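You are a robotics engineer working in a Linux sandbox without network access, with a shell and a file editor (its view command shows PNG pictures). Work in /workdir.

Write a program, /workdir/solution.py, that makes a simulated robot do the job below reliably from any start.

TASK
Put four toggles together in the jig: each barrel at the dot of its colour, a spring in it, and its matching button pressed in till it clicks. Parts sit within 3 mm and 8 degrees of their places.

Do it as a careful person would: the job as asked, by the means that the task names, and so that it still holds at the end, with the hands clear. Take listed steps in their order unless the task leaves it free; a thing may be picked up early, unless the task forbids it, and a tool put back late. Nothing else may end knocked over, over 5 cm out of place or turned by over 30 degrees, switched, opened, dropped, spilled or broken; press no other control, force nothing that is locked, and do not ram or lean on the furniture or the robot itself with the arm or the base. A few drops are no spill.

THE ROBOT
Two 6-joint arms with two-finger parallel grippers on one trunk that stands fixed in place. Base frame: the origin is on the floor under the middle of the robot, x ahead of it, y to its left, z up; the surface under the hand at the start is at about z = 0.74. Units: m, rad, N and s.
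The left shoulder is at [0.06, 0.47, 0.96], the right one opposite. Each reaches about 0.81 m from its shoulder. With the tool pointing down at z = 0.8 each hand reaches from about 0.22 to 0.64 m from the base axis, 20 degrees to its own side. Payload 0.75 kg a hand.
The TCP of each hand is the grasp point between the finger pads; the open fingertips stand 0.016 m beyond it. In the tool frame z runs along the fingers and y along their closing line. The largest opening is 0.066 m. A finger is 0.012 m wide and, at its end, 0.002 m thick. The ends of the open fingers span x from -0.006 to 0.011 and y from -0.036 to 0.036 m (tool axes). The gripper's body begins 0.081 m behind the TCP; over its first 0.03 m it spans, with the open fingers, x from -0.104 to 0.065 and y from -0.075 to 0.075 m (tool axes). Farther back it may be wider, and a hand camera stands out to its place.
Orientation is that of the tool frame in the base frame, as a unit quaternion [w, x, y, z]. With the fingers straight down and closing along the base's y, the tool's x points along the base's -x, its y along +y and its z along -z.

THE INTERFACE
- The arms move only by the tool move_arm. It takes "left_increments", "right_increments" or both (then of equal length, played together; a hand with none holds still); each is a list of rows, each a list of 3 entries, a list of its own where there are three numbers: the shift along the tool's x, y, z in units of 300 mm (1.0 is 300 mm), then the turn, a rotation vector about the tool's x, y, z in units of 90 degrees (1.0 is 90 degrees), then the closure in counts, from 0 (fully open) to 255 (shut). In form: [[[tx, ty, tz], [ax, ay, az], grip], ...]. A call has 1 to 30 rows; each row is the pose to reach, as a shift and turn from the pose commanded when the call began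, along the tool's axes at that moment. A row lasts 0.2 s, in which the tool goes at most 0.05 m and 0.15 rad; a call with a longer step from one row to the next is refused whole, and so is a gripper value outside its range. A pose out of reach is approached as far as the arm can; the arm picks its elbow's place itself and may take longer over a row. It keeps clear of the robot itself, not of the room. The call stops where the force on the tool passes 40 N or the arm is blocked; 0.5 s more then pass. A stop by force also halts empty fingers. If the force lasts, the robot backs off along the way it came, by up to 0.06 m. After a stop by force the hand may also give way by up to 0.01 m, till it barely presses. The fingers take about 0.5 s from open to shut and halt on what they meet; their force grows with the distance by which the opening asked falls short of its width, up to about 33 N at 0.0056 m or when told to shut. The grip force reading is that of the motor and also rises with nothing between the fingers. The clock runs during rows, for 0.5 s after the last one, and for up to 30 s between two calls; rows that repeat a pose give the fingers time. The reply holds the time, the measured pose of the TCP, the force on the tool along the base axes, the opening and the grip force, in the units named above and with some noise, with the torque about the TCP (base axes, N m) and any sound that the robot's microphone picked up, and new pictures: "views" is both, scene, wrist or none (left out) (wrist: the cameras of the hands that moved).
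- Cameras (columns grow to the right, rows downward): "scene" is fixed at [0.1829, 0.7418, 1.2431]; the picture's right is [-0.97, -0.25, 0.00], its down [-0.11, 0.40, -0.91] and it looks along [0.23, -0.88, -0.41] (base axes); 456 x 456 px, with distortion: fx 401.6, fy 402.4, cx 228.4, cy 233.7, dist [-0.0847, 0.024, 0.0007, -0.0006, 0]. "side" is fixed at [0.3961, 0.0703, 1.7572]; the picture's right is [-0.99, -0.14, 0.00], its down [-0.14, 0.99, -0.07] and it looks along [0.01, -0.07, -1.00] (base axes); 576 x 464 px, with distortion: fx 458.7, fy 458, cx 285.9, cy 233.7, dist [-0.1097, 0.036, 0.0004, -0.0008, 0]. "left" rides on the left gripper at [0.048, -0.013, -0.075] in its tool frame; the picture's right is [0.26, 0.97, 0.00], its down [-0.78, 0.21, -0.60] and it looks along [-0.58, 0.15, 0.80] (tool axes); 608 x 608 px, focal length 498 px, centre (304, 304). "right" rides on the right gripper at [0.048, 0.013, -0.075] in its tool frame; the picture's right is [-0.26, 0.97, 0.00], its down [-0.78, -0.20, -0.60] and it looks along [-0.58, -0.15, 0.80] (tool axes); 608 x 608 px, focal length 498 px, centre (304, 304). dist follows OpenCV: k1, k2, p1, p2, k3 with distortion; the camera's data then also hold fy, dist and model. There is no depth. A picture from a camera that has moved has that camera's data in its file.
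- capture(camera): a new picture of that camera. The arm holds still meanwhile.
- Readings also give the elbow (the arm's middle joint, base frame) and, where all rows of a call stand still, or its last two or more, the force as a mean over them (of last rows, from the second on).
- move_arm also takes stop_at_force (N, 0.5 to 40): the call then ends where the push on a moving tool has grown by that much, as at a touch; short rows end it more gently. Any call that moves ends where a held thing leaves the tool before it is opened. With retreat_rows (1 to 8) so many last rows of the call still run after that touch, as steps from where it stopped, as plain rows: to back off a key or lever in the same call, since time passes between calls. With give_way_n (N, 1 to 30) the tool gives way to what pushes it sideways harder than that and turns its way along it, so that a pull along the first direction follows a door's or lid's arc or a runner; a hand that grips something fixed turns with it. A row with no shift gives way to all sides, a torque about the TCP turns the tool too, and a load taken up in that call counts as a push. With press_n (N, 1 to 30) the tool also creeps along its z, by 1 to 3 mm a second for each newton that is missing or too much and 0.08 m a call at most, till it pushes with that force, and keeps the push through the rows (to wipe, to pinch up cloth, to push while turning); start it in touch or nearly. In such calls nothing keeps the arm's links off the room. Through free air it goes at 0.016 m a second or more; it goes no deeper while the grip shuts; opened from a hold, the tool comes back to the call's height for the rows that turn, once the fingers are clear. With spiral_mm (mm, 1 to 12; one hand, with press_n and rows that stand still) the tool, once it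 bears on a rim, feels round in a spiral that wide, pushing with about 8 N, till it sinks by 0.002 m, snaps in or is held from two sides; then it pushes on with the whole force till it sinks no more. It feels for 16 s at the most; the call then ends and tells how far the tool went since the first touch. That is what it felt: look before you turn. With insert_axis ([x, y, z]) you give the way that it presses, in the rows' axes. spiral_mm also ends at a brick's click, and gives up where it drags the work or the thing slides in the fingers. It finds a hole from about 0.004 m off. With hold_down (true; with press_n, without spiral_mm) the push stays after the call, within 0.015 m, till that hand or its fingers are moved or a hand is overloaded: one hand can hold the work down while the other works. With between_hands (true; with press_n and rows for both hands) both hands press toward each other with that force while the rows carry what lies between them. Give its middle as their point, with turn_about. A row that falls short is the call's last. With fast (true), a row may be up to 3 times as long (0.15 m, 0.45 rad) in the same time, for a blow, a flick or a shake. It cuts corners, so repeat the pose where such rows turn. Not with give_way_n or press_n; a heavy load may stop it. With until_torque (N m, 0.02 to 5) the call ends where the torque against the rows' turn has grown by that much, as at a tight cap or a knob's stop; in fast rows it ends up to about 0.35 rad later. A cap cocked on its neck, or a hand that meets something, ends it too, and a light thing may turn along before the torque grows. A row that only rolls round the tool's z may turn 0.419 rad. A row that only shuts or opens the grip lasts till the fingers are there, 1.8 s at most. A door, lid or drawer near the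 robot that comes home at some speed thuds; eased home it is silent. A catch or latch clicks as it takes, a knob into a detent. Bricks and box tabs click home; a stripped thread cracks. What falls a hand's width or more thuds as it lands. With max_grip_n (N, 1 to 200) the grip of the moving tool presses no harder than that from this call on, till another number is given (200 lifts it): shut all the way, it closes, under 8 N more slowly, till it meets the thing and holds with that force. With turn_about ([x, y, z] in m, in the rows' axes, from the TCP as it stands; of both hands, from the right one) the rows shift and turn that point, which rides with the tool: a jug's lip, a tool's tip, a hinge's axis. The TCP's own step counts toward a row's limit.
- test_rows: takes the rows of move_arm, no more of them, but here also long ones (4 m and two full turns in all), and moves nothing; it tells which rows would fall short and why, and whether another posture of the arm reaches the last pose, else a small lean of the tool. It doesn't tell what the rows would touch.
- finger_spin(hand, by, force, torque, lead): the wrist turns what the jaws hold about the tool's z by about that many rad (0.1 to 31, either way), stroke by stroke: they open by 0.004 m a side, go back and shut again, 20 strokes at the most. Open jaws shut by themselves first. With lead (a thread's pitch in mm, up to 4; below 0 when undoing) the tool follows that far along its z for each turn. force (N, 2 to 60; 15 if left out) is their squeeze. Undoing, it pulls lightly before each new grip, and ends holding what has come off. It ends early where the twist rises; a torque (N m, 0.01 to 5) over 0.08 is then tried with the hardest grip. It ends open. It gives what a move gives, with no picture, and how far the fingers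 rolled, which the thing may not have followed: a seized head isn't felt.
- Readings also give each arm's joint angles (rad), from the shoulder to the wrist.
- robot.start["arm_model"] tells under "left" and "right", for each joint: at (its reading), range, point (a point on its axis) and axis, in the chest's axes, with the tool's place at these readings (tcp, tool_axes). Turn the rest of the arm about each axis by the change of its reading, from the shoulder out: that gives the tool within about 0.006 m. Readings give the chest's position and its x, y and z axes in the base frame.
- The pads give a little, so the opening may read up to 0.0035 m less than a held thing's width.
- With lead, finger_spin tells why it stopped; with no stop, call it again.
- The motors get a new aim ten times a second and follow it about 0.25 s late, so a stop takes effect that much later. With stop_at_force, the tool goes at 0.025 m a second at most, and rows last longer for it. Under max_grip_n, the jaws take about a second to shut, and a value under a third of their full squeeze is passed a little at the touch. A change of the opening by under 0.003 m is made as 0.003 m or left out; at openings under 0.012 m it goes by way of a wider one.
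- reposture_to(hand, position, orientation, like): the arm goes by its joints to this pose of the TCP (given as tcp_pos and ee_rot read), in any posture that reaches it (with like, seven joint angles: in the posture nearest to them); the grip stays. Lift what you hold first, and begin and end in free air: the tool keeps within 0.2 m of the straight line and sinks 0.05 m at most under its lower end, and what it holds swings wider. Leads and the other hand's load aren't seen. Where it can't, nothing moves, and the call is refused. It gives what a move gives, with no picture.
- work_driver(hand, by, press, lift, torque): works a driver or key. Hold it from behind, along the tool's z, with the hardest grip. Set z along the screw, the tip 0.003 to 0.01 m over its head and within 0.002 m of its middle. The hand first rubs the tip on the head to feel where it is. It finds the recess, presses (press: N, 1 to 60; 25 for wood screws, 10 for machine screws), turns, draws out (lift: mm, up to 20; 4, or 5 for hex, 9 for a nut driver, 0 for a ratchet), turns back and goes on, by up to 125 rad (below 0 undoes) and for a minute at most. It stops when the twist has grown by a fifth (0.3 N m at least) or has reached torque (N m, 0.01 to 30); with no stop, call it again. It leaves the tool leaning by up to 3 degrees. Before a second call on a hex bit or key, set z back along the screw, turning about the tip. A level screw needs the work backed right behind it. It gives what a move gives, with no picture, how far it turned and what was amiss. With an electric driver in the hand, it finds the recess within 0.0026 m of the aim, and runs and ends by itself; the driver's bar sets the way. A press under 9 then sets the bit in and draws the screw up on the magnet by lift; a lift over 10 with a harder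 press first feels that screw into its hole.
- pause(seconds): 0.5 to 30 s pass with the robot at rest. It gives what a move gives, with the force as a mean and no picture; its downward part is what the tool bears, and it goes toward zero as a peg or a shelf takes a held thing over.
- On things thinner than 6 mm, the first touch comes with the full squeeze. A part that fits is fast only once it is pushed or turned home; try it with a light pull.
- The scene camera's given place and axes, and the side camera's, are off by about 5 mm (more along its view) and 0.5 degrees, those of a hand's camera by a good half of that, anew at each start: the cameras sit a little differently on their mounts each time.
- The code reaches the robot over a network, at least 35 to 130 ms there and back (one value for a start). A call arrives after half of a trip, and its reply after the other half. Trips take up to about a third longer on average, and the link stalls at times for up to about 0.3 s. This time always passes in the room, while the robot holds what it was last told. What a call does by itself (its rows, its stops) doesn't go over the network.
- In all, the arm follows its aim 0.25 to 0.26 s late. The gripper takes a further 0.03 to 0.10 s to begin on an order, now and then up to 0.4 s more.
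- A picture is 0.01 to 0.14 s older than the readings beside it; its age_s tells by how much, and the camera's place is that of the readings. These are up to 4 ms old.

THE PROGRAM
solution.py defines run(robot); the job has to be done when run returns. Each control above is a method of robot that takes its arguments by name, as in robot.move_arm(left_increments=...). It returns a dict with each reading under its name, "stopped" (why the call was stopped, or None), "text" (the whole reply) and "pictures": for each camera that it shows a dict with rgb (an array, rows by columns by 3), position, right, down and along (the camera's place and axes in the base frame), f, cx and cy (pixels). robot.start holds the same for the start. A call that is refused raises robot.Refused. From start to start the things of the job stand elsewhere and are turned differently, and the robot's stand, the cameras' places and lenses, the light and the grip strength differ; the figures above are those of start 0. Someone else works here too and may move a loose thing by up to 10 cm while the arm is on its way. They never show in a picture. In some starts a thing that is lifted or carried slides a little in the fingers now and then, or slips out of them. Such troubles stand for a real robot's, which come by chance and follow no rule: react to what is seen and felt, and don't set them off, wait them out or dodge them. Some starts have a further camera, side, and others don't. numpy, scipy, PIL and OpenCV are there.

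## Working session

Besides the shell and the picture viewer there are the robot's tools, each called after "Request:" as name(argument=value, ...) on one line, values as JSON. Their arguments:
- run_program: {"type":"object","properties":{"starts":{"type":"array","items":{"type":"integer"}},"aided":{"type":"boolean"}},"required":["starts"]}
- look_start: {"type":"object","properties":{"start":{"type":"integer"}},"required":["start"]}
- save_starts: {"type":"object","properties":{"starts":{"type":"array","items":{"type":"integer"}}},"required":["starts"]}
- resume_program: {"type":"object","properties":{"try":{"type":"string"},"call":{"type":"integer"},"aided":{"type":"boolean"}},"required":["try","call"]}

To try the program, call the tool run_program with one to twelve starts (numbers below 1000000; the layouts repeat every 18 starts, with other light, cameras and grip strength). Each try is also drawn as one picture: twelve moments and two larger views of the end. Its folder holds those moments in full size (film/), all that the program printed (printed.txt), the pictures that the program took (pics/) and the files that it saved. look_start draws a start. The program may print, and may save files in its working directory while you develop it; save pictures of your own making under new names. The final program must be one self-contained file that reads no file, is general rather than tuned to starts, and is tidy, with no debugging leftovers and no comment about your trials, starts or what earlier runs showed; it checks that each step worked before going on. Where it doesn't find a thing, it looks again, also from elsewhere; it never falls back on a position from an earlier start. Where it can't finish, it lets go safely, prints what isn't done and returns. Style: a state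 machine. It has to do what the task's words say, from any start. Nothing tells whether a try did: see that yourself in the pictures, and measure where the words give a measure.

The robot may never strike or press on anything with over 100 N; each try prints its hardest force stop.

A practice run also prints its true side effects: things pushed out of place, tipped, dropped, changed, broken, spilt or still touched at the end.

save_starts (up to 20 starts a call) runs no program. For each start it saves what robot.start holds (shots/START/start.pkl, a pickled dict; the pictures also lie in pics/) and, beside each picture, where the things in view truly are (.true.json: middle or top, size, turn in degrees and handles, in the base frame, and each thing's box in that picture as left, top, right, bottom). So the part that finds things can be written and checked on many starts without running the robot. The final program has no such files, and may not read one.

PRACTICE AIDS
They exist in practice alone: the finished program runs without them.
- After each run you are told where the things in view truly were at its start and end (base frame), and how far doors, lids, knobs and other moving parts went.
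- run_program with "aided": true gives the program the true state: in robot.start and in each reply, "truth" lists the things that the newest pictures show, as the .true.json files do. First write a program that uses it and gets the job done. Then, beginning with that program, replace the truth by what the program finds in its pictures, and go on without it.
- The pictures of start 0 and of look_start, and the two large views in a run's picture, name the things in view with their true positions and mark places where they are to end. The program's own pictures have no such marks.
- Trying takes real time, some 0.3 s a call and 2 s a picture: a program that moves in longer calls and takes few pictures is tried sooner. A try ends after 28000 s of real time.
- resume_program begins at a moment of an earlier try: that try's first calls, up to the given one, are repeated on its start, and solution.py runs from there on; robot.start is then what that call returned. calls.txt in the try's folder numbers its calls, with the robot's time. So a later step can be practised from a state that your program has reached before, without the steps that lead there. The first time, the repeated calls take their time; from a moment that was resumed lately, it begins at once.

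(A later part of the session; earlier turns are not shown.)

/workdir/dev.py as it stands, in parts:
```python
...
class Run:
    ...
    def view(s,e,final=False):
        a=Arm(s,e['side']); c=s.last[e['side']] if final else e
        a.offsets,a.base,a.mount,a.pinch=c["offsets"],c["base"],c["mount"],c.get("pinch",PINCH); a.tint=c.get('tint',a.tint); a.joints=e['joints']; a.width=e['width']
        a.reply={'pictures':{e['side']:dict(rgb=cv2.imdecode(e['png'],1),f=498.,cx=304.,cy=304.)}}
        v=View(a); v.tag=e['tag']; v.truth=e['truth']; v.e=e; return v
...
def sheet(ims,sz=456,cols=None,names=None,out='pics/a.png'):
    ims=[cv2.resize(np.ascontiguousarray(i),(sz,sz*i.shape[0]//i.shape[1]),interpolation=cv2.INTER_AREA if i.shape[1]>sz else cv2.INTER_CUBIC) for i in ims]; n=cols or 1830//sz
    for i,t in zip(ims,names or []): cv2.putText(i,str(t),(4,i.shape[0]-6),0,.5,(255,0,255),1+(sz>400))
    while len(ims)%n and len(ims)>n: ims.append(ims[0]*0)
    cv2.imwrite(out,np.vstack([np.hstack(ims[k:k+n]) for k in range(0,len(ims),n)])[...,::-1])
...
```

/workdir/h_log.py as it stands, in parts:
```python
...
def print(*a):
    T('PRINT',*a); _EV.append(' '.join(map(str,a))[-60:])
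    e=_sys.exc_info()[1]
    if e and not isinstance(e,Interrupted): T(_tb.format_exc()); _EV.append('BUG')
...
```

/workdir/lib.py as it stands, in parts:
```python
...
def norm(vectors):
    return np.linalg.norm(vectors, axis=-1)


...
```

```bash
cd /workdir && sed -n 290,530p src/70_job.py
```

```text
        if abs(arm.width + MM - grasp.width) > 2.5 * MM:
            arm.stay(3, opening=grasp.width + FINGER_ROOM)
            arm.rise(35 * MM)
            return self.reject()
        gripped = inverse(view.hand) @ part.pose @ grasp.hand
        pitch = np.arctan2(gripped[0, 2], gripped[2, 2])
        self.held = move(gripped[0, 3], 0, gripped[2, 3]) @ turn("y", pitch) @ inverse(grasp.hand)
        self.scene.loose.remove(part)
        arm.rise(20 * MM)
        return State.CARRY if self.step.final else State.SET_DOWN

    # ---- putting it in

    def holding(self):
        return self.held is not None and self.arm.width > self.step.grasp.width - 4 * MM

    def check_hold(self, view):
        """Measures where the part now sits in the fingers. Gives how far its foot has moved."""
        if not self.holding():
            raise Interrupted("the part has left the fingers")
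        foot, held = self.foot(), in_fingers(view, self.part, self.held)
        self.held = self.held if held is None else held
        return norm(self.foot() - foot)

    def foot(self):
        """The end of the held part that goes first, in the hand."""
        return carry(self.held, [0, 0, -self.part.shape.half[2] * np.sign(self.step.goal[2, 2])])

    def hand_over_seat(self, height):
        """The hand's pose that puts the part's foot at a height over the rim, turned as planned."""
        shape, slot = self.task
        alike = self.scene.seat(shape, slot) @ SYMMETRIES[shape]
        seat = alike[np.einsum("nij,ij->n", alike[:, :3, :3], self.step.goal[:3, :3]).argmax()]
        return self.correction @ move(z=ENTRY_DEPTH[shape] + height) @ seat @ inverse(self.held)

    def can_leave(self, hand):
        """Whether the part, as it sits in the fingers, can be let go with the hand at a pose."""
        postures = self.arm.joints_for(np.array([hand, move(z=20 * MM) @ hand, lookout(self.arm, hand)]))
        gap = self.scene.room(hand, self.step.grasp.width + FINGER_ROOM - 4 * MM, self.in_the_way())
        return np.isfinite(self.arm.strain(postures)).all() and gap > -1.5 * MM

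    def carry(self):
        """Brings the part beside its place, and measures both from there."""
        arm, scene, (shape, slot) = self.arm, self.scene, self.task
        self.correction = np.eye(4)
        if not self.can_leave(self.hand_over_seat(-8 * MM)):
            return State.SET_DOWN
        view = self.travel(lookout(arm, self.hand_over_seat(3 * MM)), look=True)
        self.check_hold(view)
        past_part = 1 - grow(shape.silhouette(view, inverse(arm.mount) @ self.held), 5)
        if shape is BARREL:
            self.correction = pocket_error(view, scene.free_in(view, dots=False) & past_part, scene.jig, slot)
        else:
            self.measure_barrel(view, past_part)
        return State.INSERT

    def measure_barrel(self, view, free=1):
        barrel = self.scene.seated[BARREL, self.task[1]]
        found = locate(view, self.scene.free_in(view, barrel) & free, [barrel], 3 * MM)
        if found.score > GOOD and norm(found.place - barrel.place) < 5 * MM:
            barrel.pose = found.pose
        return barrel

    def insert(self):
        """Lowers the part into its pocket or barrel; where it lands on the rim, lifts it and aims anew."""
        arm, shape = self.arm, self.task[0]
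        for nudge in (move(*offset) for offset in NUDGES):
            for _ in range(3):
                if not self.can_leave(self.hand_over_seat(-8 * MM)):
                    arm.rise(15 * MM)
                    return State.SET_DOWN
                arm.settle(nudge @ self.hand_over_seat(3 * MM), 0.5 * MM, 6, self.foot())
                if self.check_hold(arm.stay(look=True)) < 0.8 * MM:
                    break
            misses = (arm.lower(nudge @ self.hand_over_seat(-depth * MM)) for depth in (2, 5, 8))
            if all(miss[2] < MOST_LAG[shape] and norm(miss) < 5.5 * MM for miss in misses):
                if shape is BUTTON:
                    return State.PRESS
                if shape is BARREL:
                    arm.lower(self.hand_over_seat(-POCKET_DEPTH), force=2)
                self.let_go()
                return State.VERIFY
            self.check_hold(arm.rise(10 * MM, look=True))
        return State.SET_DOWN

    def press_till_click(self, hand):
        for force in (4, 10, 16, 22, 28):
            if not self.arm.heard_click:
                self.arm.lower(hand, force)

    def press(self):
        """Pushes the button home, harder each time, till it clicks."""
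        self.press_till_click(self.hand_over_seat(-ENTRY_DEPTH[BUTTON]))
        self.let_go()
        return State.VERIFY

    def let_go(self):
        arm = self.arm
        arm.follow([arm.joints], rest=0)
        self.part.pose, self.held = arm.hand @ self.held, None
        arm.stay(3, opening=self.step.grasp.width + FINGER_ROOM - 4 * MM)
        arm.rise(16 * MM)

    def set_down(self):
        """Stands the part on a free spot of the table, for a new grasp."""
        arm, part, step = self.arm, self.part, self.step
        for _ in range(3):
            if step.final or not self.can_leave(step.goal @ inverse(self.held)):
                step.goal, step.final = self.scene.best_rest(arm, part, self.held, step.grasp.width), False
            view = self.travel(lookout(arm, move(z=15 * MM) @ step.goal @ inverse(self.held)), look=True)
            self.check_hold(view)
            if self.can_leave(step.goal @ inverse(self.held)):
                break
        hand = step.goal @ inverse(self.held)
        arm.settle(move(z=4 * MM) @ hand, 2 * MM, 1)
        arm.lower(hand, force=3)
        self.let_go()
        part.pose, part.sunk, part.sure = step.goal, 0.0, True
        self.scene.loose.append(part)
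        return State.CHOOSE

    # ---- checking

    def look_at_slot(self, shape, slot):
        """The barrel, or with BUTTON the whole toggle, as it is best seen in its place.

        A barrel's covered rim counts against it. A button that was not heard to click may still stand high.
        """
        scene, seat, colour = self.scene, self.scene.seat(shape, slot), self.scene.order[slot]
        guesses = [Part(BARREL, colour, seat, POCKET_HIDES)] if shape is BARREL else [
            Part(toggle, colour, seat) for toggle in TOGGLES[:1 if slot in self.clicked else None]]
        own, fits = [part for (_, other), part in scene.seated.items() if other == slot], [guesses[0]]
        for view in self.look_around(place_of(seat), 55 * MM, np.array([45, 0, 70]) * self.arm.outward):
            free = scene.free_in(view, guesses[-1], own)
            found = max((locate(view, free, [guess], 4 * MM) for guess in guesses),
                        key=lambda fit: fit.score - 0.02 * norm(fit.place - place_of(seat)) / MM)
            if norm(found.place - place_of(seat)) > 4 * MM or shape is BARREL and rim_share(view, free, found) < 0.9:
                found.score = min(found.score, GOOD)
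            if self.is_home(found):
                return found
            fits.append(found)
        return best_first(fits)[0]

    @staticmethod
    def is_home(found):
        return found.shape is BARREL and found.score > GOOD + 0.05 or found.shape is TOGGLES[0] and found.score > GOOD

    def spring_in_barrel(self):
        """Whether a spring is seen deep in the barrel."""
        arm, barrel = self.arm, self.scene.seated[BARREL, self.task[1]]

        def inside(camera):
            return into_barrel(place_of(inverse(barrel.pose) @ camera))

        for yaws in ((0, 15, -15, 30, 45), (90, 75, 60, 105)):
            view = self.look_at(barrel.place + [0, 0, 12 * MM], 35 * MM, -arm.outward * np.array(yaws),
                                (0, -10, 10, 20, 30, 40), lambda camera: min(len(inside(camera)), 30) / 6)
            if view and steel_share(view, self.measure_barrel(view).pose, inside(view.camera)) > 0.06:
                return True
        return False

    def verify(self):
        """Looks whether the part is where it belongs; if not, what has become of it and its barrel."""
        scene, (shape, slot) = self.scene, self.task
        part = Part(shape, scene.material(shape, slot), scene.seat(shape, slot))
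        if shape is BUTTON and self.arm.heard_click:
            self.clicked.add(slot)
        found = self.look_at_slot(BUTTON if shape is BUTTON else BARREL, slot)
        if shape is BUTTON and found.score > GOOD and slot not in self.clicked and self.pushes[slot] < 2:
            return State.PUSH_HOME
        if self.is_home(found) and (shape is not SPRING or self.spring_in_barrel()):
            scene.seated[self.task] = {BARREL: found, SPRING: part,
                                       BUTTON: replace(part, pose=found.pose, sunk=ENTRY_DEPTH[BUTTON])}[shape]
            return State.CHOOSE
        barrel = self.look_at_slot(BARREL, slot) if shape is BUTTON else found
        if barrel.score < 0.45:
            scene.seated = {task: part for task, part in scene.seated.items() if task[1] != slot}
        elif shape is not BARREL and not self.is_home(barrel):
            self.part = replace(part, pose=move(z=BARREL.half[2] + 3 * MM) @ barrel.pose, sure=False)
            if not alike_near(self.part, self.rejected, 12 * MM):
                scene.loose.append(self.part)
                return State.EXAMINE
        return State.SURVEY

    def push_home(self):
        """Presses with the shut fingertips on a button that sits in its barrel, but was not heard to click."""
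        seat = self.scene.seat(*self.task)
        self.pushes[self.task[1]] += 1
        step = cheapest(step for *_, step in self.scene.steps(self.arms, BUTTON, [seat], [seat], self.in_the_way()))[0]
        self.use(step.arm)
        hand = step.goal @ step.grasp.hand
        tips = finger_corners(0, [0]).reshape(-1, 3)
        tip = tips[carry(hand, tips)[:, 2].argmin()] * [1, 0, 1]
        hand = move(*(carry(seat, [0, 0, BUTTON.half[2]]) - carry(hand, tip))) @ hand
        self.travel(move(z=30 * MM) @ hand, opening=0)
        self.arm.settle(move(z=8 * MM) @ hand, 1 * MM, 4, tip)
        self.press_till_click(hand)
        self.arm.rise(25 * MM)
        return State.VERIFY

    def recover(self):
        """After a step that ended early: gets clear, and goes on with the part if it is still held."""
        arm, scene = self.arm, self.scene
        arm.stay(2)
        if self.holding():
            self.check_hold(arm.rise(25 * MM, look=True))
            return State.CARRY if self.step.final else State.SET_DOWN
        if self.held is not None:
            self.part.pose, self.held = arm.hand @ self.held, None
        arm.rise(30 * MM)
        if not (scene and scene.views):
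            return State.CALIBRATE
        return self.look_again() if self.task else State.FIND_ALL

    def inspect(self):
        """Looks once more at each finished toggle."""
        for slot in range(4):
            if (BUTTON, slot) in self.scene.seated and not self.is_home(self.look_at_slot(BUTTON, slot)):
                del self.scene.seated[BUTTON, slot]
                self.clicked.discard(slot)
        return State.CHOOSE if self.open_tasks() else State.FINISH

    def finish(self):
        """Puts down what is still held, takes the hands clear and tells how it went."""
        for action in (self.set_down, self.let_go):
                if self.held is not None:
                    action()
            self.use(None)
        seated, order = (self.scene.seated, self.scene.order) if self.scene else ({}, COLOURS)
        missing = [f"the {shape.name} of the {order[slot]} toggle" for shape, slot in TASKS if (shape, slot) not in seated]
        print("Not done: " + ", ".join(missing) + "." if missing else "All four toggles are put together.")
        return State.DONE


def run(robot):
    Job(robot).run()
```

```bash
cd /workdir && cat h_log.py h_drop.py h_cfg.py dev.py ev.py ed.py build.py
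```

```text
import pickle as _pk, time as _tm, builtins as _b, traceback as _tb, sys as _sys
np.set_printoptions(precision=1,suppress=True,linewidth=200)
_LIMIT=1500; _SURVEYS=4
LOG=[]; TAG=['']; _T0=_tm.time(); _F=open('trace.txt','w'); _J=[None]; _N=[0]; _EV=[]
def T(*a): _b.print(*a,file=_F,flush=True)
def print(*a):
    T('PRINT',*a); _EV.append(' '.join(map(str,a))[-60:])
    e=_sys.exc_info()[1]
    if e and not isinstance(e,Interrupted): T(_tb.format_exc()); _EV.append('BUG')
def _world():
    j=_J[0]; L=[t for t in j.arms[0].robot.start.get('truth') or [] if t['name']=='oval cord lock']
    return j.scene.jig@move(-(.038+L[0]['centre'][0]),-(.272+L[0]['centre'][1]),-JIG_TOP) if L else np.eye(4)
def _truth(reply,name,P):
    L=[t for t in reply.get('truth') or [] if t['name'].replace('toggle ','')==name.replace('toggle','button')]
    if not L: return '-'
    W=_world(); t=min(L,key=lambda t:norm(carry(W,t['centre'])-place_of(P)))
    return 'err%s dy%.0f tt%d'%(((place_of(P)-carry(W,t['centre']))*1e3).round(1),0 if name=='spring' else ((np.arctan2(P[1,0],P[0,0])-np.arctan2(W[1,0],W[0,0]))/DEG-t['yaw']+90)%180-90,t['tilt'])
def _ps(P): return '%s y%.0f t%.0f'%((place_of(P)*1e3).round(1),np.arctan2(P[1,0],P[0,0])/DEG,np.arccos(np.clip(P[2,2],-1,1))/DEG)
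_follow=Arm.follow
def _f(self,path,**kw):
    try: return _follow(self,path,**kw)
    except Interrupted as e:
        T('INTERRUPTED',TAG[0],e,_ps(self.hand),[l for l in self.reply['text'].split('\n') if not l.startswith(('left_','right_','chest'))]); raise
    finally:
        j=_J[0]; heard=[l for l in self.reply['text'].split('\n') if l.startswith('heard')]
        if heard: T('   ',heard)
        pic=kw.get('look') and self.reply.get('pictures')
        LOG.append(dict(tag=TAG[0],side=self.side,joints=self.joints,aim=self.aim,command=self.command,heading=self.heading,trim=self.trim,width=self.width,force=self.reply[self.side+'_ft_force'],offsets=self.offsets,base=self.base,mount=self.mount,pinch=self.pinch,tint=self.tint,
            held=j and j.held,part=j and j.part and (j.part.shape.name,j.part.material,j.part.pose,j.part.sunk),call=_N[0],
            seated=j and j.scene and {(k[0].name,k[1]):(p.material,p.pose,p.sunk) for k,p in j.scene.seated.items()},loose=j and j.scene and [(p.shape.name,p.material,p.pose,p.sunk) for p in j.scene.loose],
            time=self.reply['time'],truth=self.reply.get('truth'),png=cv2.imencode('.png',np.asarray(self.reply['pictures'][self.side]['rgb']))[1] if pic else None))
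Arm.follow=_f
def _wrap(owner,name,show):
    f=getattr(owner,name) if owner else globals()[name]
    def g(*a,**k):
        r=f(*a,**k); s=show(r,*a,**k)
        if s: T('   ',name,s)
        return r
    setattr(owner,name,g) if owner else globals().__setitem__(name,g)
_quiet=lambda:TAG[0].split(':')[-1] in('calibrate','survey','examine')
_show=lambda r,v:'%s %s k%.0f s%.2f | %s'%(r,_ps(r.pose),r.sunk*1e3+(r.shape.half[2]*1e3-13.6 if r.shape.name=='toggle' else 0),r.score,_truth(v.arm.reply,str(r),r.pose))
_wrap(Arm,'settle',lambda r,a,*x,**k:'%s'%(r*1e3))
_wrap(Arm,'lower',lambda r,a,h,force=0,**k:'F%d miss %s force %s'%(force,r*1e3,np.array(a.reply[a.side+'_ft_force'])))
_wrap(Arm,'can_reach',lambda r,a,p:not r and 'NO')
_wrap(None,'locate',lambda r,v,*a,**k:not _quiet() and _show(r,v))
_wrap(None,'identify',lambda r,l,p:'n%d '%len(l)+_show(r,l[-1][0]))
_wrap(None,'in_fingers',lambda r,v,p,h:'NONE' if r is None else 'd %s s1 w%.1f | %s'%(step_of(r@inverse(h))*([1e3]*3+[57.3]*3),v.width*1e3,_truth(v.arm.reply,str(p),v.hand@r)))
_wrap(None,'rim_share',lambda r,*a:'%.2f'%r)
_wrap(None,'steel_share',lambda r,v,p,q:'%.3f n%d'%(r,len(q)))
_wrap(None,'calibrate',lambda r,a,j,s:'%s n%d %.2f off %s base %s'%(a.side,len(s),r*1e3,a.offsets/DEG,a.base*1e3))
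_wrap(None,'measure_mount',lambda r,v:r is None and 'FAILED')
_wrap(Job,'take_stock',lambda r,j,*a,**k:'; '.join('%s %s %.2f%s%s'%(str(p)[0]+p.shape.name[:2],(p.place[:2]*1e3).astype(int),p.score,'' if p.upright else ' L','' if p.sure else '?') for p in j.scene.loose))
_wrap(Scene,'find_card',lambda r,s,v:'%.3f jig %s'%(s.card,_ps(s.jig)))
class _Limit(BaseException): pass
def _state(name):
    f=getattr(Job,name)
    def g(j):
        _J[0]=j; TAG[0]=('%s%d:'%(j.task[0].name[:2],j.task[1]) if j.task else '')+name
        if name!='choose': T(TAG[0],'call',_N[0],'real %.0f'%(_tm.time()-_T0))
        if name in('survey','recover','set_down','examine','push_home'): _EV.append(TAG[0])
        if _tm.time()-_T0>_LIMIT or sum(e.endswith(':survey') for e in _EV)>_SURVEYS: raise _Limit()
        r=f(j)
        if name=='choose' and r is State.REACH:
            h,g=j.step.start@j.step.grasp.hand,j.step.goal@j.step.grasp.hand; yaw=lambda h:np.arctan2(-h[0,1],h[1,1])/DEG; tilt=lambda h:np.arcsin(h[2,0])/-DEG
            T('== %s slot %d %s cost %.1f yaw %.0f>%.0f tilt %.0f>%.0f w%.0f %s'%(j.part,j.task[1],j.step.arm.side,j.step.cost,yaw(h),yaw(g),tilt(h),tilt(g),j.step.grasp.width*1e3,'' if j.step.final else 'VIA '+_ps(j.step.goal)))
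        return r
    setattr(Job,name,g)
for _s in State:
    if _s is not State.DONE: _state(_s.value)
class _Count:
    def __init__(s,r): s._r=r; s.start=r.start
    def __getattr__(s,n):
        f=getattr(s._r,n)
        def g(**k): _N[0]+=1; return f(**k)
        return g if n in('move_arm','reposture_to','test_rows','pause','capture') else f
_run=run
def run(robot):
    try: _run(_Count(robot))
    except _Limit: _EV.append('LIMIT')
    finally:
        j=_J[0]; sc=j and j.scene
        _pk.dump(dict(log=LOG,start={k:v for k,v in robot.start.items() if k!='pictures'},found=sc and (sc.jig,sc.order),card=sc and sc.card),open('log.pkl','wb'))
        import resource; _b.print('real %.0f cpu %.0f MB %d'%(_tm.time()-_T0,_tm.process_time(),resource.getrusage(0).ru_maxrss/1024),' | '.join(_EV)[-500:])
_LIMIT=2600; _SURVEYS=11
_rng=[None]; _plan={}; _follow2=Arm.follow; _SALT=0
_KINDS=(BARREL,SPRING,BUTTON); _PER=1; _LAST=34
def _f2(self,path,**kw):
    j=_J[0]
    if _rng[0] is None:
        _rng[0]=np.random.default_rng(int(abs(self.robot.start['left_tcp_pos'][0])*1e4)+_SALT)
        for s in _KINDS:
            for k in _rng[0].permutation(4)[:_PER]: _plan[s,int(k)]=int(_rng[0].integers(3,_LAST))
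    if j and j.held is not None and j.task in _plan and TAG[0].split(':')[-1] in('grasp','carry','insert','set_down'):
        n=_plan[j.task]
        if n>=len(path): _plan[j.task]-=len(path)
        else:
            del _plan[j.task]
            if n: _follow2(self,path[:n],rest=0)
            _follow2(self,[self.aim],opening=self.width+.012,rest=1); _follow2(self,[self.aim],opening=0,rest=3)
            T('DROP',TAG[0],_ps(self.hand@j.held)); _EV.append('DROP '+TAG[0])
            self.aim=self.command=self.joints; self.adrift=True
            raise Interrupted('left')
    return _follow2(self,path,**kw)
Arm.follow=_f2
_KINDS=(SPRING,); _PER=2; _LAST=24; _SALT=1
_open=Job.open_tasks
Job.open_tasks=lambda j:[t for t in _open(j) if t[0] is not BUTTON]
import pickle,glob,sys
from lib import *
np.set_printoptions(precision=4,suppress=True,linewidth=200)
class Run:
    def __init__(s,name):
        s.name=name if '_' in name else sorted(glob.glob(f'runs/*_start{name}'))[-1][5:]
        s.d=pickle.load(open(f'runs/{s.name}/log.pkl','rb')); s.log=s.d['log']; s.start=s.d['start']
        s.last={e['side']:e for e in s.log}
    def view(s,e,final=False):
        a=Arm(s,e['side']); c=s.last[e['side']] if final else e
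        a.offsets,a.base,a.mount,a.pinch=c["offsets"],c["base"],c["mount"],c.get("pinch",PINCH); a.tint=c.get('tint',a.tint); a.joints=e['joints']; a.width=e['width']
        a.reply={'pictures':{e['side']:dict(rgb=cv2.imdecode(e['png'],1),f=498.,cx=304.,cy=304.)}}
        v=View(a); v.tag=e['tag']; v.truth=e['truth']; v.e=e; return v
    def views(s,*tags,final=True): return [s.view(e,final) for e in s.log if e['png'] is not None and (not tags or any(t in e['tag'] for t in tags))]
def sheet(ims,sz=456,cols=None,names=None,out='pics/a.png'):
    ims=[cv2.resize(np.ascontiguousarray(i),(sz,sz*i.shape[0]//i.shape[1]),interpolation=cv2.INTER_AREA if i.shape[1]>sz else cv2.INTER_CUBIC) for i in ims]; n=cols or 1830//sz
    for i,t in zip(ims,names or []): cv2.putText(i,str(t),(4,i.shape[0]-6),0,.5,(255,0,255),1+(sz>400))
    while len(ims)%n and len(ims)>n: ims.append(ims[0]*0)
    cv2.imwrite(out,np.vstack([np.hstack(ims[k:k+n]) for k in range(0,len(ims),n)])[...,::-1])
def dots(im,uv,col=(255,0,255),k=1,r=1):
    for p in np.reshape(uv,(-1,2)):
        if np.abs(p).max()<2000: cv2.circle(im,(int(round(((p[0]+.5)*k-.5)*8)),int(round(((p[1]+.5)*k-.5)*8))),int(8*r),col,-1,cv2.LINE_AA,3)
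    return im
def outline(im,mask,col=(0,255,255)):
    cv2.drawContours(im,cv2.findContours(mask.astype('u1'),cv2.RETR_LIST,cv2.CHAIN_APPROX_NONE)[0],-1,col,1); return im
if __name__=='__main__':
    r=Run(sys.argv[1]); V=r.views(*sys.argv[3:]); sheet([v.rgb for v in V],int(sys.argv[2]),names=[v.tag for v in V])
from dev import *
import lib,gc
class Ev(Run):
    """recalibrates from the logged views, in the true frame"""
    def __init__(s,name):
        super().__init__(name); s.arms={}; jig,s.order=s.d['found']
        L=[t for t in s.start['truth'] if t['name']=='oval cord lock'][0]
        s.jig=move(.038+L['centre'][0],.272+L['centre'][1],JIG_TOP); s.fit={}
        for side in('left','right'):
            V=[v for v in s.views('find_jig','calibrate') if v.arm.side==side]; a=V[0].arm
            for v in V: v.arm=a
            m=measure_mount(V); a.mount=a.mount if m is None else m
            S=[(v,jig_in(v,jig,s.order)) for v in V[3:]]; S=[x for x in S if x[1] is not None]
            s.fit[side]=(len(S),round(calibrate(a,s.jig,S)*1e3,2),(a.base*1e3).round(1)); s.arms[side]=a
        s.W=s.jig@inverse(jig)
    def seen(s,*tags):
        for k,e in enumerate(s.log):
            if e['png'] is not None and (not tags or any(t in e['tag'] for t in tags)):
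                v=s.view(e); v.arm=s.arms[v.arm.side]; yield v
                if k%8==0: gc.collect()
SH={'barrel':BARREL,'button':BUTTON,'spring':SPRING}
def true_parts(v):
    out=[]
    for t in v.truth or []:
        w=t['name'].split()
        if 'toggle' in w and w[-1] in SH:
            p=Part(SH[w[-1]],'steel' if w[-1]=='spring' else w[0],move(*t['centre'])@turn('z',t['yaw']*DEG)); p.tilt=t['tilt']; out.append(p)
    return out
def scene_of(r,e):
    jig,order=r.d['found']; sc=Scene(jig,order); sc.card=r.d.get('card') or .1
    for (n,k),(m,p,s) in (e['seated'] or {}).items(): sc.seated[SH[n],k]=Part(SH[n],m,p,s)
    sc.loose=[Part(SH[n],m,p,s) for n,m,p,s in e['loose'] or []]
    return sc
def groups(r,tag):
    G=[];last=None
    for e in r.log:
        if tag in e['tag']:
            if last!=e['tag']: G.append([])
            if e['png'] is not None: G[-1].append(r.view(e))
        last=e['tag']
    return G
def draw(v,p,sz=360,half=None,k=None):
    seen=inverse(v.camera)@p.pose; half=half or int(.03*498/seen[2,3]); c=v.pixels(seen,np.zeros(3)).clip(0,608).round()
    im=cv2.resize(cv2.getRectSubPix(v.rgb,(2*half,2*half),tuple(map(float,c-.5))),(sz,sz),interpolation=2)
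    return dots(im,v.pixels(seen,p.shown.edges(seen)[:,:3])-c+half,(255,0,255),sz/half/2)
def ps(P): return '%s y%.0f t%.0f'%((place_of(P)*1e3).round(1),np.arctan2(P[1,0],P[0,0])/DEG,np.arccos(np.clip(P[2,2],-1,1))/DEG)
def sub(f,*pairs):
    s=open(f).read()
    for a,b in zip(pairs[::2],pairs[1::2]):
        assert s.count(a)==1,(f,a,s.count(a)); s=s.replace(a,b)
    open(f,'w').write(s)
def cut(f,a,b,new):
    s=open(f).read(); i=s.index(a); j=s.index(b,i); open(f,'w').write(s[:i]+new+s[j:])
import glob,sys
s=''.join(open(f).read() for f in sorted(glob.glob('src/*.py'))).rstrip()+'\n'
open('lib.py','w').write(s)
for h in sys.argv[1:]: s+='\n\n'+open(h).read()
open('solution.py','w').write(s); compile(s,'solution.py','exec'); print(len(s.split('\n')),'lines')
```

```bash
cd /workdir && cat t62.py; grep -n "sp0" -A12 runs/020_start9/trace.txt | sed -n 1,70p | cut -c1-200; ls runs/020_start9 runs/020_start9/film; sed -n 155,168p runs/020_start9/calls.txt | cut -c1-300
```

```text
from ev import *
r=Run('020_start9'); ims=[];names=[]
for e in r.log:
    if 120<=e['call']<=163:
        a=Arm(r,e['side']); a.offsets,a.base,a.pinch=e['offsets'],e['base'],e['pinch']; h=a.hand_at(e['joints']); sp=np.array([.3635,-.216,.762])
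        P=carry(h,np.vstack([finger_corners(e['width'],np.arange(0,80,4)*MM).reshape(-1,3),HAND_BODY]))
        print(e['tag'],e['call'],e['side'],ps(h),'w%.0f'%(e['width']*1e3),'gap %.0f'%(norm(P-sp).min()*1e3),np.array(e['force']))
        if e['png'] is not None and e['call']>135:
            v=r.view(e); ims.append(dots(v.rgb.copy(),v.pixels(inverse(v.camera),sp),r=3)); names.append(e['tag'])
sheet(ims,440,4,names)
86:sp0:reach call 157 real 191
87-    locate spring [ 366.4 -180.5  753.5] y105 t0 k2 s0.89 | err[-0.3  1.5  0.5] dy0 tt0
88:sp0:grasp call 158 real 194
89-    settle [0.8 0.1 0.5]
90-    locate spring [ 366.1 -180.8  753.7] y105 t0 k2 s0.94 | err[-0.7  1.2  0.7] dy0 tt0
91:sp0:carry call 163 real 200
92-    in_fingers d [ 1.1  0.  -0.5  0.  -6.   0. ] s1 w9.8 | err[ 0.5  1.1 -0.6] dy0 tt6
93-    locate red barrel [535.2 -83.6 764.7] y90 t0 k10 s0.89 | err[ 0.4 -0.5 -0.3] dy1 tt0
94:sp0:insert call 164 real 203
95-    settle [-0.1  0.   0.3]
96-    in_fingers d [ 0.  0.  0.  0. -0.  0.] s1 w9.8 | err[ 0.   0.5 -0.6] dy0 tt2
97-    lower F0 miss [-0.4  0.1 -0.5] force [-1.2  0.   1. ]
98-    lower F0 miss [-0.5 -0.2 -0.5] force [-1.  -0.5  1.1]
99-    lower F0 miss [-0.   0.2  0.4] force [0.8 0.2 1.4]
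100:sp0:verify call 175 real 215
101-    locate red barrel [535.  -83.4 764.8] y89 t0 k10 s0.88 | err[ 0.1 -0.3 -0.2] dy-0 tt0
102-    rim_share 1.00
103-    locate red barrel [535.4 -83.2 764.6] y89 t0 k10 s0.90 | err[ 0.6 -0.1 -0.4] dy-0 tt0
104-    steel_share 0.649 n33
105-== spring slot 1 right cost 0.3 yaw 105>89 tilt 15>15 w11 
106-sp1:reach call 181 real 221
107-    locate spring [ 362.1 -219.4  753.5] y105 t0 k2 s0.52 | err[ 3.3 -0.4 -0.5] dy0 tt56
108-sp1:survey call 182 real 224
109-    take_stock gbu [ 382 -297] 0.91; rbu [ 367 -343] 0.89; ybu [ 427 -312] 0.89; bbu [ 412 -358] 0.86; ssp [ 371 -111] 0.78?; ssp [ 369 -148] 0.76?; ssp [ 356 -235] 0.48 L?
110-sp1:examine call 199 real 269
111-    identify n3 spring [ 372.9 -109.6  755. ] y-145 t2 k0 s0.73 | err[0.1 0.4 2. ] dy0 tt0
112-== spring slot 1 right cost 0.2 yaw 50>89 tilt 12>10 w11 
runs/020_start9:
calls.txt
film
film.png
log.pkl
pics
printed.txt
solution.py
trace.txt

runs/020_start9/film:
00_0s.png
01_48s.png
02_92s.png
03_158s.png
04_221s.png
05_310s.png
06_457s.png
07_648s.png
08_879s.png
09_1111s.png
10_1339s.png
11_1544s.png
155 302.6 s move_arm
156 303.2 s test_rows
157 303.2 s test_rows
158 310.2 s move_arm
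159 313.0 s move_arm
160 315.0 s move_arm
161 315.8 s move_arm
162 317.6 s move_arm
163 319.7 s move_arm
164 322.9 s move_arm
165 326.4 s move_arm
166 328.4 s move_arm
167 330.4 s move_arm
168 332.4 s move_arm
```

```bash
cd /workdir && cat > t63.py <<'E'
from ev import *
r=Run('020_start9'); ims=[];names=[]
for e in r.log:
    if 156<=e['call']<=166:
        print(e['tag'],e['call'],e['time'],'w%.1f'%(e['width']*1e3),np.array(e['force']), e['png'] is not None)
        for t in e['truth'] or []:
            if 'spring' in t['name']: print('    ',t['name'],np.array(t['centre'])*1e3,t['tilt'],t['yaw'])
        if e['png'] is not None:
            v=r.view(e); ims.append(v.rgb); names.append(e['tag']+str(e['call']))
sheet(ims,600,3,names)
E
timeout 100 python3 t63.py; sed -n 1,12p runs/020_start9/printed.txt | cut -c1-400
```

```text
sp0:reach 158 310.2 w25.1 [ 3.3  2.4 -1.8] True
     toggle spring [ 376. -109.  753.] 0 -96.0
     toggle spring [ 373. -145.  753.] 0 -96.0
     toggle spring [ 369. -181.  753.] 0 -96.0
     toggle spring [ 365. -217.  753.] 0 -96.0
     spring holder [ 371. -163.  744.] 0 -96.0
sp0:grasp 159 313.0 w25.1 [ 0.6 -0.3  1.6] False
     toggle spring [ 376. -109.  753.] 0 -96.0
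     toggle spring [ 373. -145.  753.] 0 -96.0
     toggle spring [ 369. -181.  753.] 0 -96.0
     toggle spring [ 365. -217.  753.] 0 -96.0
     spring holder [ 371. -163.  744.] 0 -96.0
sp0:grasp 160 315.0 w25.1 [0.8 1.2 2.4] False
     toggle spring [ 376. -109.  753.] 0 -96.0
     toggle spring [ 373. -145.  753.] 0 -96.0
     toggle spring [ 369. -181.  753.] 0 -96.0
     toggle spring [ 365. -217.  753.] 0 -96.0
     spring holder [ 371. -163.  744.] 0 -96.0
sp0:grasp 161 315.8 w25.1 [-0.5  1.1  1.7] True
     toggle spring [ 376. -109.  753.] 0 -96.0
     toggle spring [ 373. -145.  753.] 0 -96.0
     toggle spring [ 369. -181.  753.] 0 -96.0
     toggle spring [ 365. -217.  753.] 0 -96.0
     spring holder [ 371. -163.  744.] 0 -96.0
sp0:grasp 162 317.6 w9.8 [-2.3 -0.9  3.9] False
     toggle spring [ 375. -109.  753.] 0 -97.0
     toggle spring [ 373. -145.  753.] 0 -100.0
     toggle spring [ 369. -180.  754.] 4 -101.0
     toggle spring [ 360. -218.  754.] 52 -92.0
     spring holder [ 370. -163.  744.] 0 -96.0
sp0:grasp 163 319.7 w9.8 [ 0.1  0.9 -2.2] False
     toggle spring [ 375. -109.  753.] 0 -97.0
     toggle spring [ 373. -145.  753.] 0 -99.0
     toggle spring [ 371. -180.  776.] 4 -101.0
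     toggle spring [ 361. -218.  754.] 56 -92.0
     spring holder [ 371. -162.  744.] 0 -96.0
sp0:carry 164 322.9 w9.8 [-0.3 -0.5  1.7] True
     toggle spring [ 375. -109.  753.] 0 -97.0
     toggle spring [ 373. -145.  753.] 0 -99.0
     toggle spring [ 508. -102.  820.] 6 -64.0
     toggle spring [ 361. -218.  754.] 56 -92.0
     spring holder [ 371. -162.  744.] 0 -96.0
sp0:insert 165 326.4 w9.8 [ 0.  -1.   0.7] False
     toggle spring [ 375. -109.  753.] 0 -97.0
     toggle spring [ 373. -145.  753.] 0 -99.0
     toggle spring [536. -85. 796.] 2 -63.0
     toggle spring [ 361. -218.  754.] 56 -92.0
     spring holder [ 371. -162.  744.] 0 -96.0
sp0:insert 166 328.4 w9.8 [1.6 1.6 1.1] False
     toggle spring [ 375. -109.  753.] 0 -97.0
     toggle spring [ 373. -145.  753.] 0 -99.0
     toggle spring [538. -82. 795.] 2 -63.0
     toggle spring [ 361. -218.  754.] 56 -92.0
     spring holder [ 371. -162.  744.] 0 -96.0
real 1456 cpu 509 MB 400 sp1:survey | sp1:examine | DROP sp1:insert | The step 'insert' ended early: left | sp1:recover | sp1:survey | sp1:examine | sp1:survey | sp1:examine | sp1:survey | sp1:examine | sp1:survey | sp1:examine | sp1:survey | sp1:examine | sp1:survey | sp1:examine | sp2:examine | sp2:survey | sp2:examine | sp2:survey | sp2:examine | sp2:survey | sp2:examine | sp2:survey | sp2:surv
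```

View /workdir/pics/a.png

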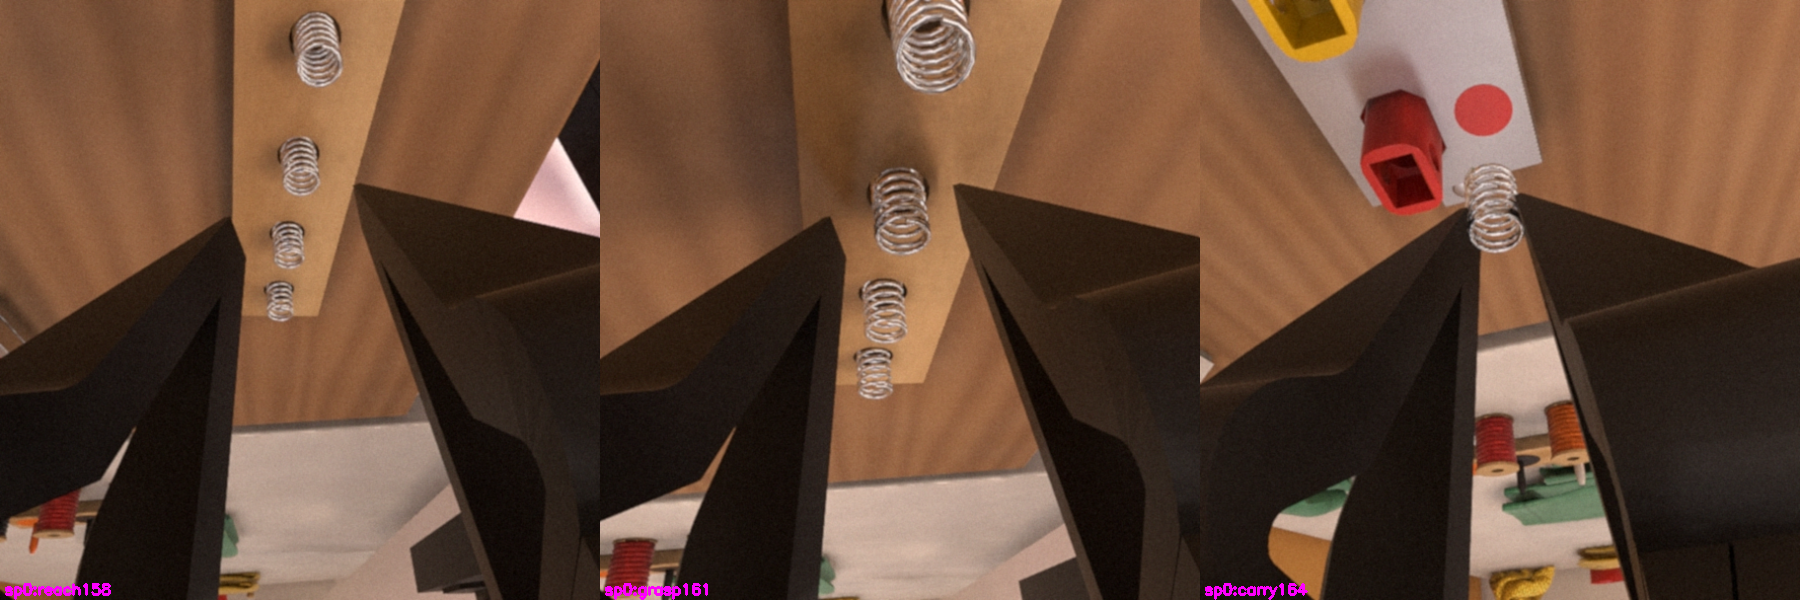

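```bash
cd /workdir && cat > t64.py <<'E'
from ev import *
import os
for name in sorted(os.listdir('runs')):
    if name<'011' or not os.path.exists(f'runs/{name}/log.pkl'): continue
    try: r=Run(name)
    except Exception as e: continue
    L=r.log
    for a,b,c in zip(L,L[1:],L[2:]):
        if a['tag'].endswith(':grasp') and b['tag']==a['tag'] and a['png'] is not None and b['width']<a['width']-.008 and a['truth'] and a['tag'][:2] in ('sp','bu'):
            kind={'sp':'spring','bu':'button'}[a['tag'][:2]]
            s=''
            for t in a['truth']:
                if kind in t['name']:
                    U=[u for u in b['truth'] if u['name']==t['name']]
                    if not U: continue
                    u=min(U,key=lambda u:norm(np.subtract(u['centre'],t['centre'])))
                    d=norm(np.subtract(u['centre'],t['centre']))*1e3
                    if d>.5 or abs(u['yaw']-t['yaw'])>1 or abs(u['tilt']-t['tilt'])>0: s+=' %s(d%.0f y%.0f t%d)'%('H' if 'holder' in t['name'] else '',d,u['yaw']-t['yaw'],u['tilt']-t['tilt'])
            if kind=='spring' or 'H' in s: print(name,a['tag'][:3],s)
    del r; gc.collect()
E
timeout 500 python3 t64.py
```

```text
011_start0 sp0  (d1 y1 t1)
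011_start0 sp0  (d2 y0 t2)
011_start0 sp1  (d1 y-1 t2)
011_start0 sp2  (d1 y-1 t1)
011_start0 sp2  (d2 y3 t0) H(d1 y0 t0)
011_start0 sp2  (d1 y-2 t0)
011_start0 sp2  (d2 y1 t2)
011_start8 sp0  (d1 y-2 t4)
011_start8 sp1  (d1 y2 t1)
011_start8 sp2  (d2 y-2 t1)
011_start8 sp3  (d2 y-4 t0)
012_start0 sp0  (d1 y-1 t3)
012_start0 sp1  (d1 y-2 t0)
012_start0 sp2  (d2 y-1 t1)
012_start0 sp3  (d1 y0 t3)
012_start1 sp0  (d1 y0 t1) H(d1 y0 t0)
012_start1 sp1  (d1 y0 t2)
012_start1 sp2  (d1 y0 t0) (d2 y1 t2)
012_start1 sp3  (d1 y1 t2)
012_start2 sp0  (d1 y6 t0)
012_start2 sp1  (d2 y-1 t1)
012_start2 sp2  (d2 y8 t14)
012_start2 sp3  (d0 y1 t1)
012_start3 sp0 
012_start3 sp1  (d1 y0 t0)
012_start3 sp2 
012_start3 sp3  (d1 y1 t1)
012_start4 sp0  (d1 y-2 t0)
012_start4 sp1  (d2 y0 t0) H(d1 y0 t0)
012_start4 sp2  (d1 y1 t1)
012_start4 sp3  (d1 y1 t3)
012_start5 sp0  (d1 y0 t0)
012_start5 sp1  (d1 y0 t0)
012_start5 sp2  (d1 y0 t1)
012_start5 sp3  (d1 y1 t2)
015_start1 sp0  (d1 y0 t1) H(d1 y0 t0)
015_start1 sp1  (d1 y-1 t3)
015_start1 sp2  (d1 y1 t0) (d2 y1 t2)
015_start1 sp3  (d1 y0 t0)
015_start10 sp0  (d1 y0 t0)
015_start10 sp1  (d1 y1 t0)
015_start10 sp2  (d1 y-4 t0)
015_start10 sp3 
015_start15 sp0  (d2 y1 t0)
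015_start15 sp1  (d1 y-3 t0)
015_start15 sp2  (d1 y-2 t3)
015_start15 sp3  (d2 y-3 t0)
015_start3 sp0  (d1 y0 t0) (d1 y1 t0)
015_start3 sp1  (d1 y0 t0)
015_start3 sp2 
015_start3 sp3  (d2 y-10 t0) H(d1 y0 t0)
015_start6 sp0  (d1 y0 t0) (d2 y-1 t3)
015_start6 sp1  (d2 y1 t0)
015_start6 sp2  (d1 y0 t1)
015_start6 sp3  (d1 y0 t1)
015_start9 sp0  (d1 y-6 t1)
015_start9 sp1  (d1 y0 t0) (d1 y0 t2)
015_start9 sp2  (d1 y2 t0)
015_start9 sp3  (d2 y1 t0)
016_start10 sp0  (d1 y-3 t0)
016_start10 sp1  (d1 y-2 t0)
016_start10 sp2  (d1 y-4 t1)
016_start10 sp3  (d2 y-3 t0)
016_start11 sp0  (d1 y0 t0) (d1 y0 t2)
016_start11 sp1  (d1 y-1 t0)
016_start11 sp2  (d2 y0 t2)
016_start11 sp3  (d2 y0 t0)
016_start12 sp0  (d1 y3 t2)
016_start12 sp1  (d1 y-3 t2)
016_start12 sp2  (d1 y-2 t2)
016_start12 sp3  (d1 y1 t1)
016_start13 sp0  (d1 y-1 t4)
016_start13 sp1  (d1 y-1 t1)
016_start13 sp2  (d0 y2 t1)
016_start13 sp3 
016_start14 sp0  (d1 y1 t0)
016_start14 sp1  (d1 y0 t0)
016_start14 sp2  (d1 y1 t0)
016_start14 sp3  (d1 y1 t0)
016_start14 bu0  (d1 y0 t0) H(d1 y0 t0)
016_start7 sp0  (d1 y0 t0) (d1 y5 t2)
016_start7 sp1  (d1 y0 t0) (d2 y3 t1) H(d1 y0 t0)
016_start7 sp2  (d1 y4 t0)
016_start7 sp3  (d0 y1 t1)
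017_start16 sp0  (d1 y-4 t2)
017_start16 sp1  (d1 y-4 t0)
017_start16 sp2  (d0 y-4 t0)
017_start16 sp3  (d0 y-1 t1)
017_start17 sp0  (d1 y-2 t0)
017_start17 sp1  (d1 y-2 t1)
017_start17 sp2  (d1 y-1 t0)
017_start17 sp3  (d1 y-1 t1) H(d1 y0 t0)
017_start909 sp0  (d1 y4 t0)
017_start909 sp1 
017_start909 sp2  (d2 y4 t1)
017_start909 sp3  (d0 y1 t1)
017_start914 sp0  (d0 y2 t1)
017_start914 sp1  (d1 y-2 t1)
017_start914 sp2  (d1 y1 t1)
017_start914 sp3  (d1 y2 t2)
017_start917 sp0 
017_start917 sp1  (d1 y-2 t1)
017_start917 sp2  (d1 y0 t0)
017_start917 sp3  (d2 y1 t1)
017_start919 sp0  H(d1 y0 t0)
017_start919 sp1  (d1 y0 t0)
017_start919 sp2  (d1 y1 t0)
017_start919 sp3 
019_start0 sp0  (d1 y0 t0) (d1 y1 t0) (d1 y0 t0) H(d1 y0 t0)
019_start0 sp1  (d1 y-1 t2)
019_start0 sp2  (d1 y0 t2)
019_start0 sp3  (d1 y0 t2)
019_start12 sp0  (d2 y5 t1)
019_start12 sp1  (d1 y5 t2)
019_start12 sp2  (d1 y-2 t2)
019_start12 sp3  (d1 y-4 t2) H(d1 y0 t0)
019_start16 sp0  (d1 y0 t1)
019_start16 sp1  (d1 y-6 t1)
019_start16 sp2  (d1 y-3 t1) (d1 y1 t0) H(d1 y0 t0)
019_start16 sp3  (d1 y0 t2)
019_start17 sp0  (d1 y-1 t2)
019_start17 sp1  (d2 y-1 t0)
019_start17 sp2  (d2 y-1 t1)
019_start17 sp3  (d1 y0 t1)
019_start17 bu3  H(d1 y0 t0)
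019_start3 sp0  (d1 y-1 t0)
019_start3 sp1  (d2 y-2 t0)
019_start3 sp2  (d1 y-1 t0) (d1 y-1 t1) H(d1 y-1 t0)
019_start3 sp2  (d2 y0 t0)
019_start7 sp0  (d1 y3 t1)
019_start7 sp1  (d1 y-2 t3)
019_start7 sp1  (d1 y4 t3) H(d1 y0 t0)
019_start7 sp2  (d1 y4 t2)
020_start14 sp0  (d1 y2 t1)
020_start14 sp0  (d1 y1 t0)
020_start14 sp1  (d1 y0 t0)
020_start14 sp1  (d1 y0 t-1)
020_start14 sp2  (d2 y1 t0) H(d1 y0 t0)
020_start16 sp0  (d1 y-4 t0)
020_start16 sp0 
020_start16 sp1  (d2 y-4 t0)
020_start16 sp1 
020_start16 sp2  (d1 y-3 t1)
020_start3 sp0 
020_start3 sp1 
020_start3 sp2  (d1 y-2 t2)
020_start3 sp2  (d1 y0 t1)
020_start3 sp3  (d1 y-1 t1)
020_start5 sp0  (d2 y1 t0)
020_start5 sp1  (d2 y0 t0) (d1 y0 t0) (d1 y0 t0)
020_start5 sp2  (d1 y-1 t0)
020_start5 sp2  (d1 y1 t1)
020_start7 sp0  (d1 y4 t3)
020_start7 sp1  (d1 y-3 t0)
020_start7 sp1  (d1 y1 t1)
020_start7 sp2  (d1 y6 t2)
020_start7 sp2  (d1 y0 t1)
020_start9 sp0  (d1 y-1 t0) (d0 y-4 t0) (d1 y-5 t4) (d5 y4 t52) H(d1 y0 t0)
020_start9 sp1  (d1 y0 t3) (d0 y0 t1)
020_start9 sp1  (d1 y1 t0) (d6 y0 t16) H(d1 y1 t0)
020_start9 sp1  (d2 y-7 t2) H(d1 y0 t0)
```

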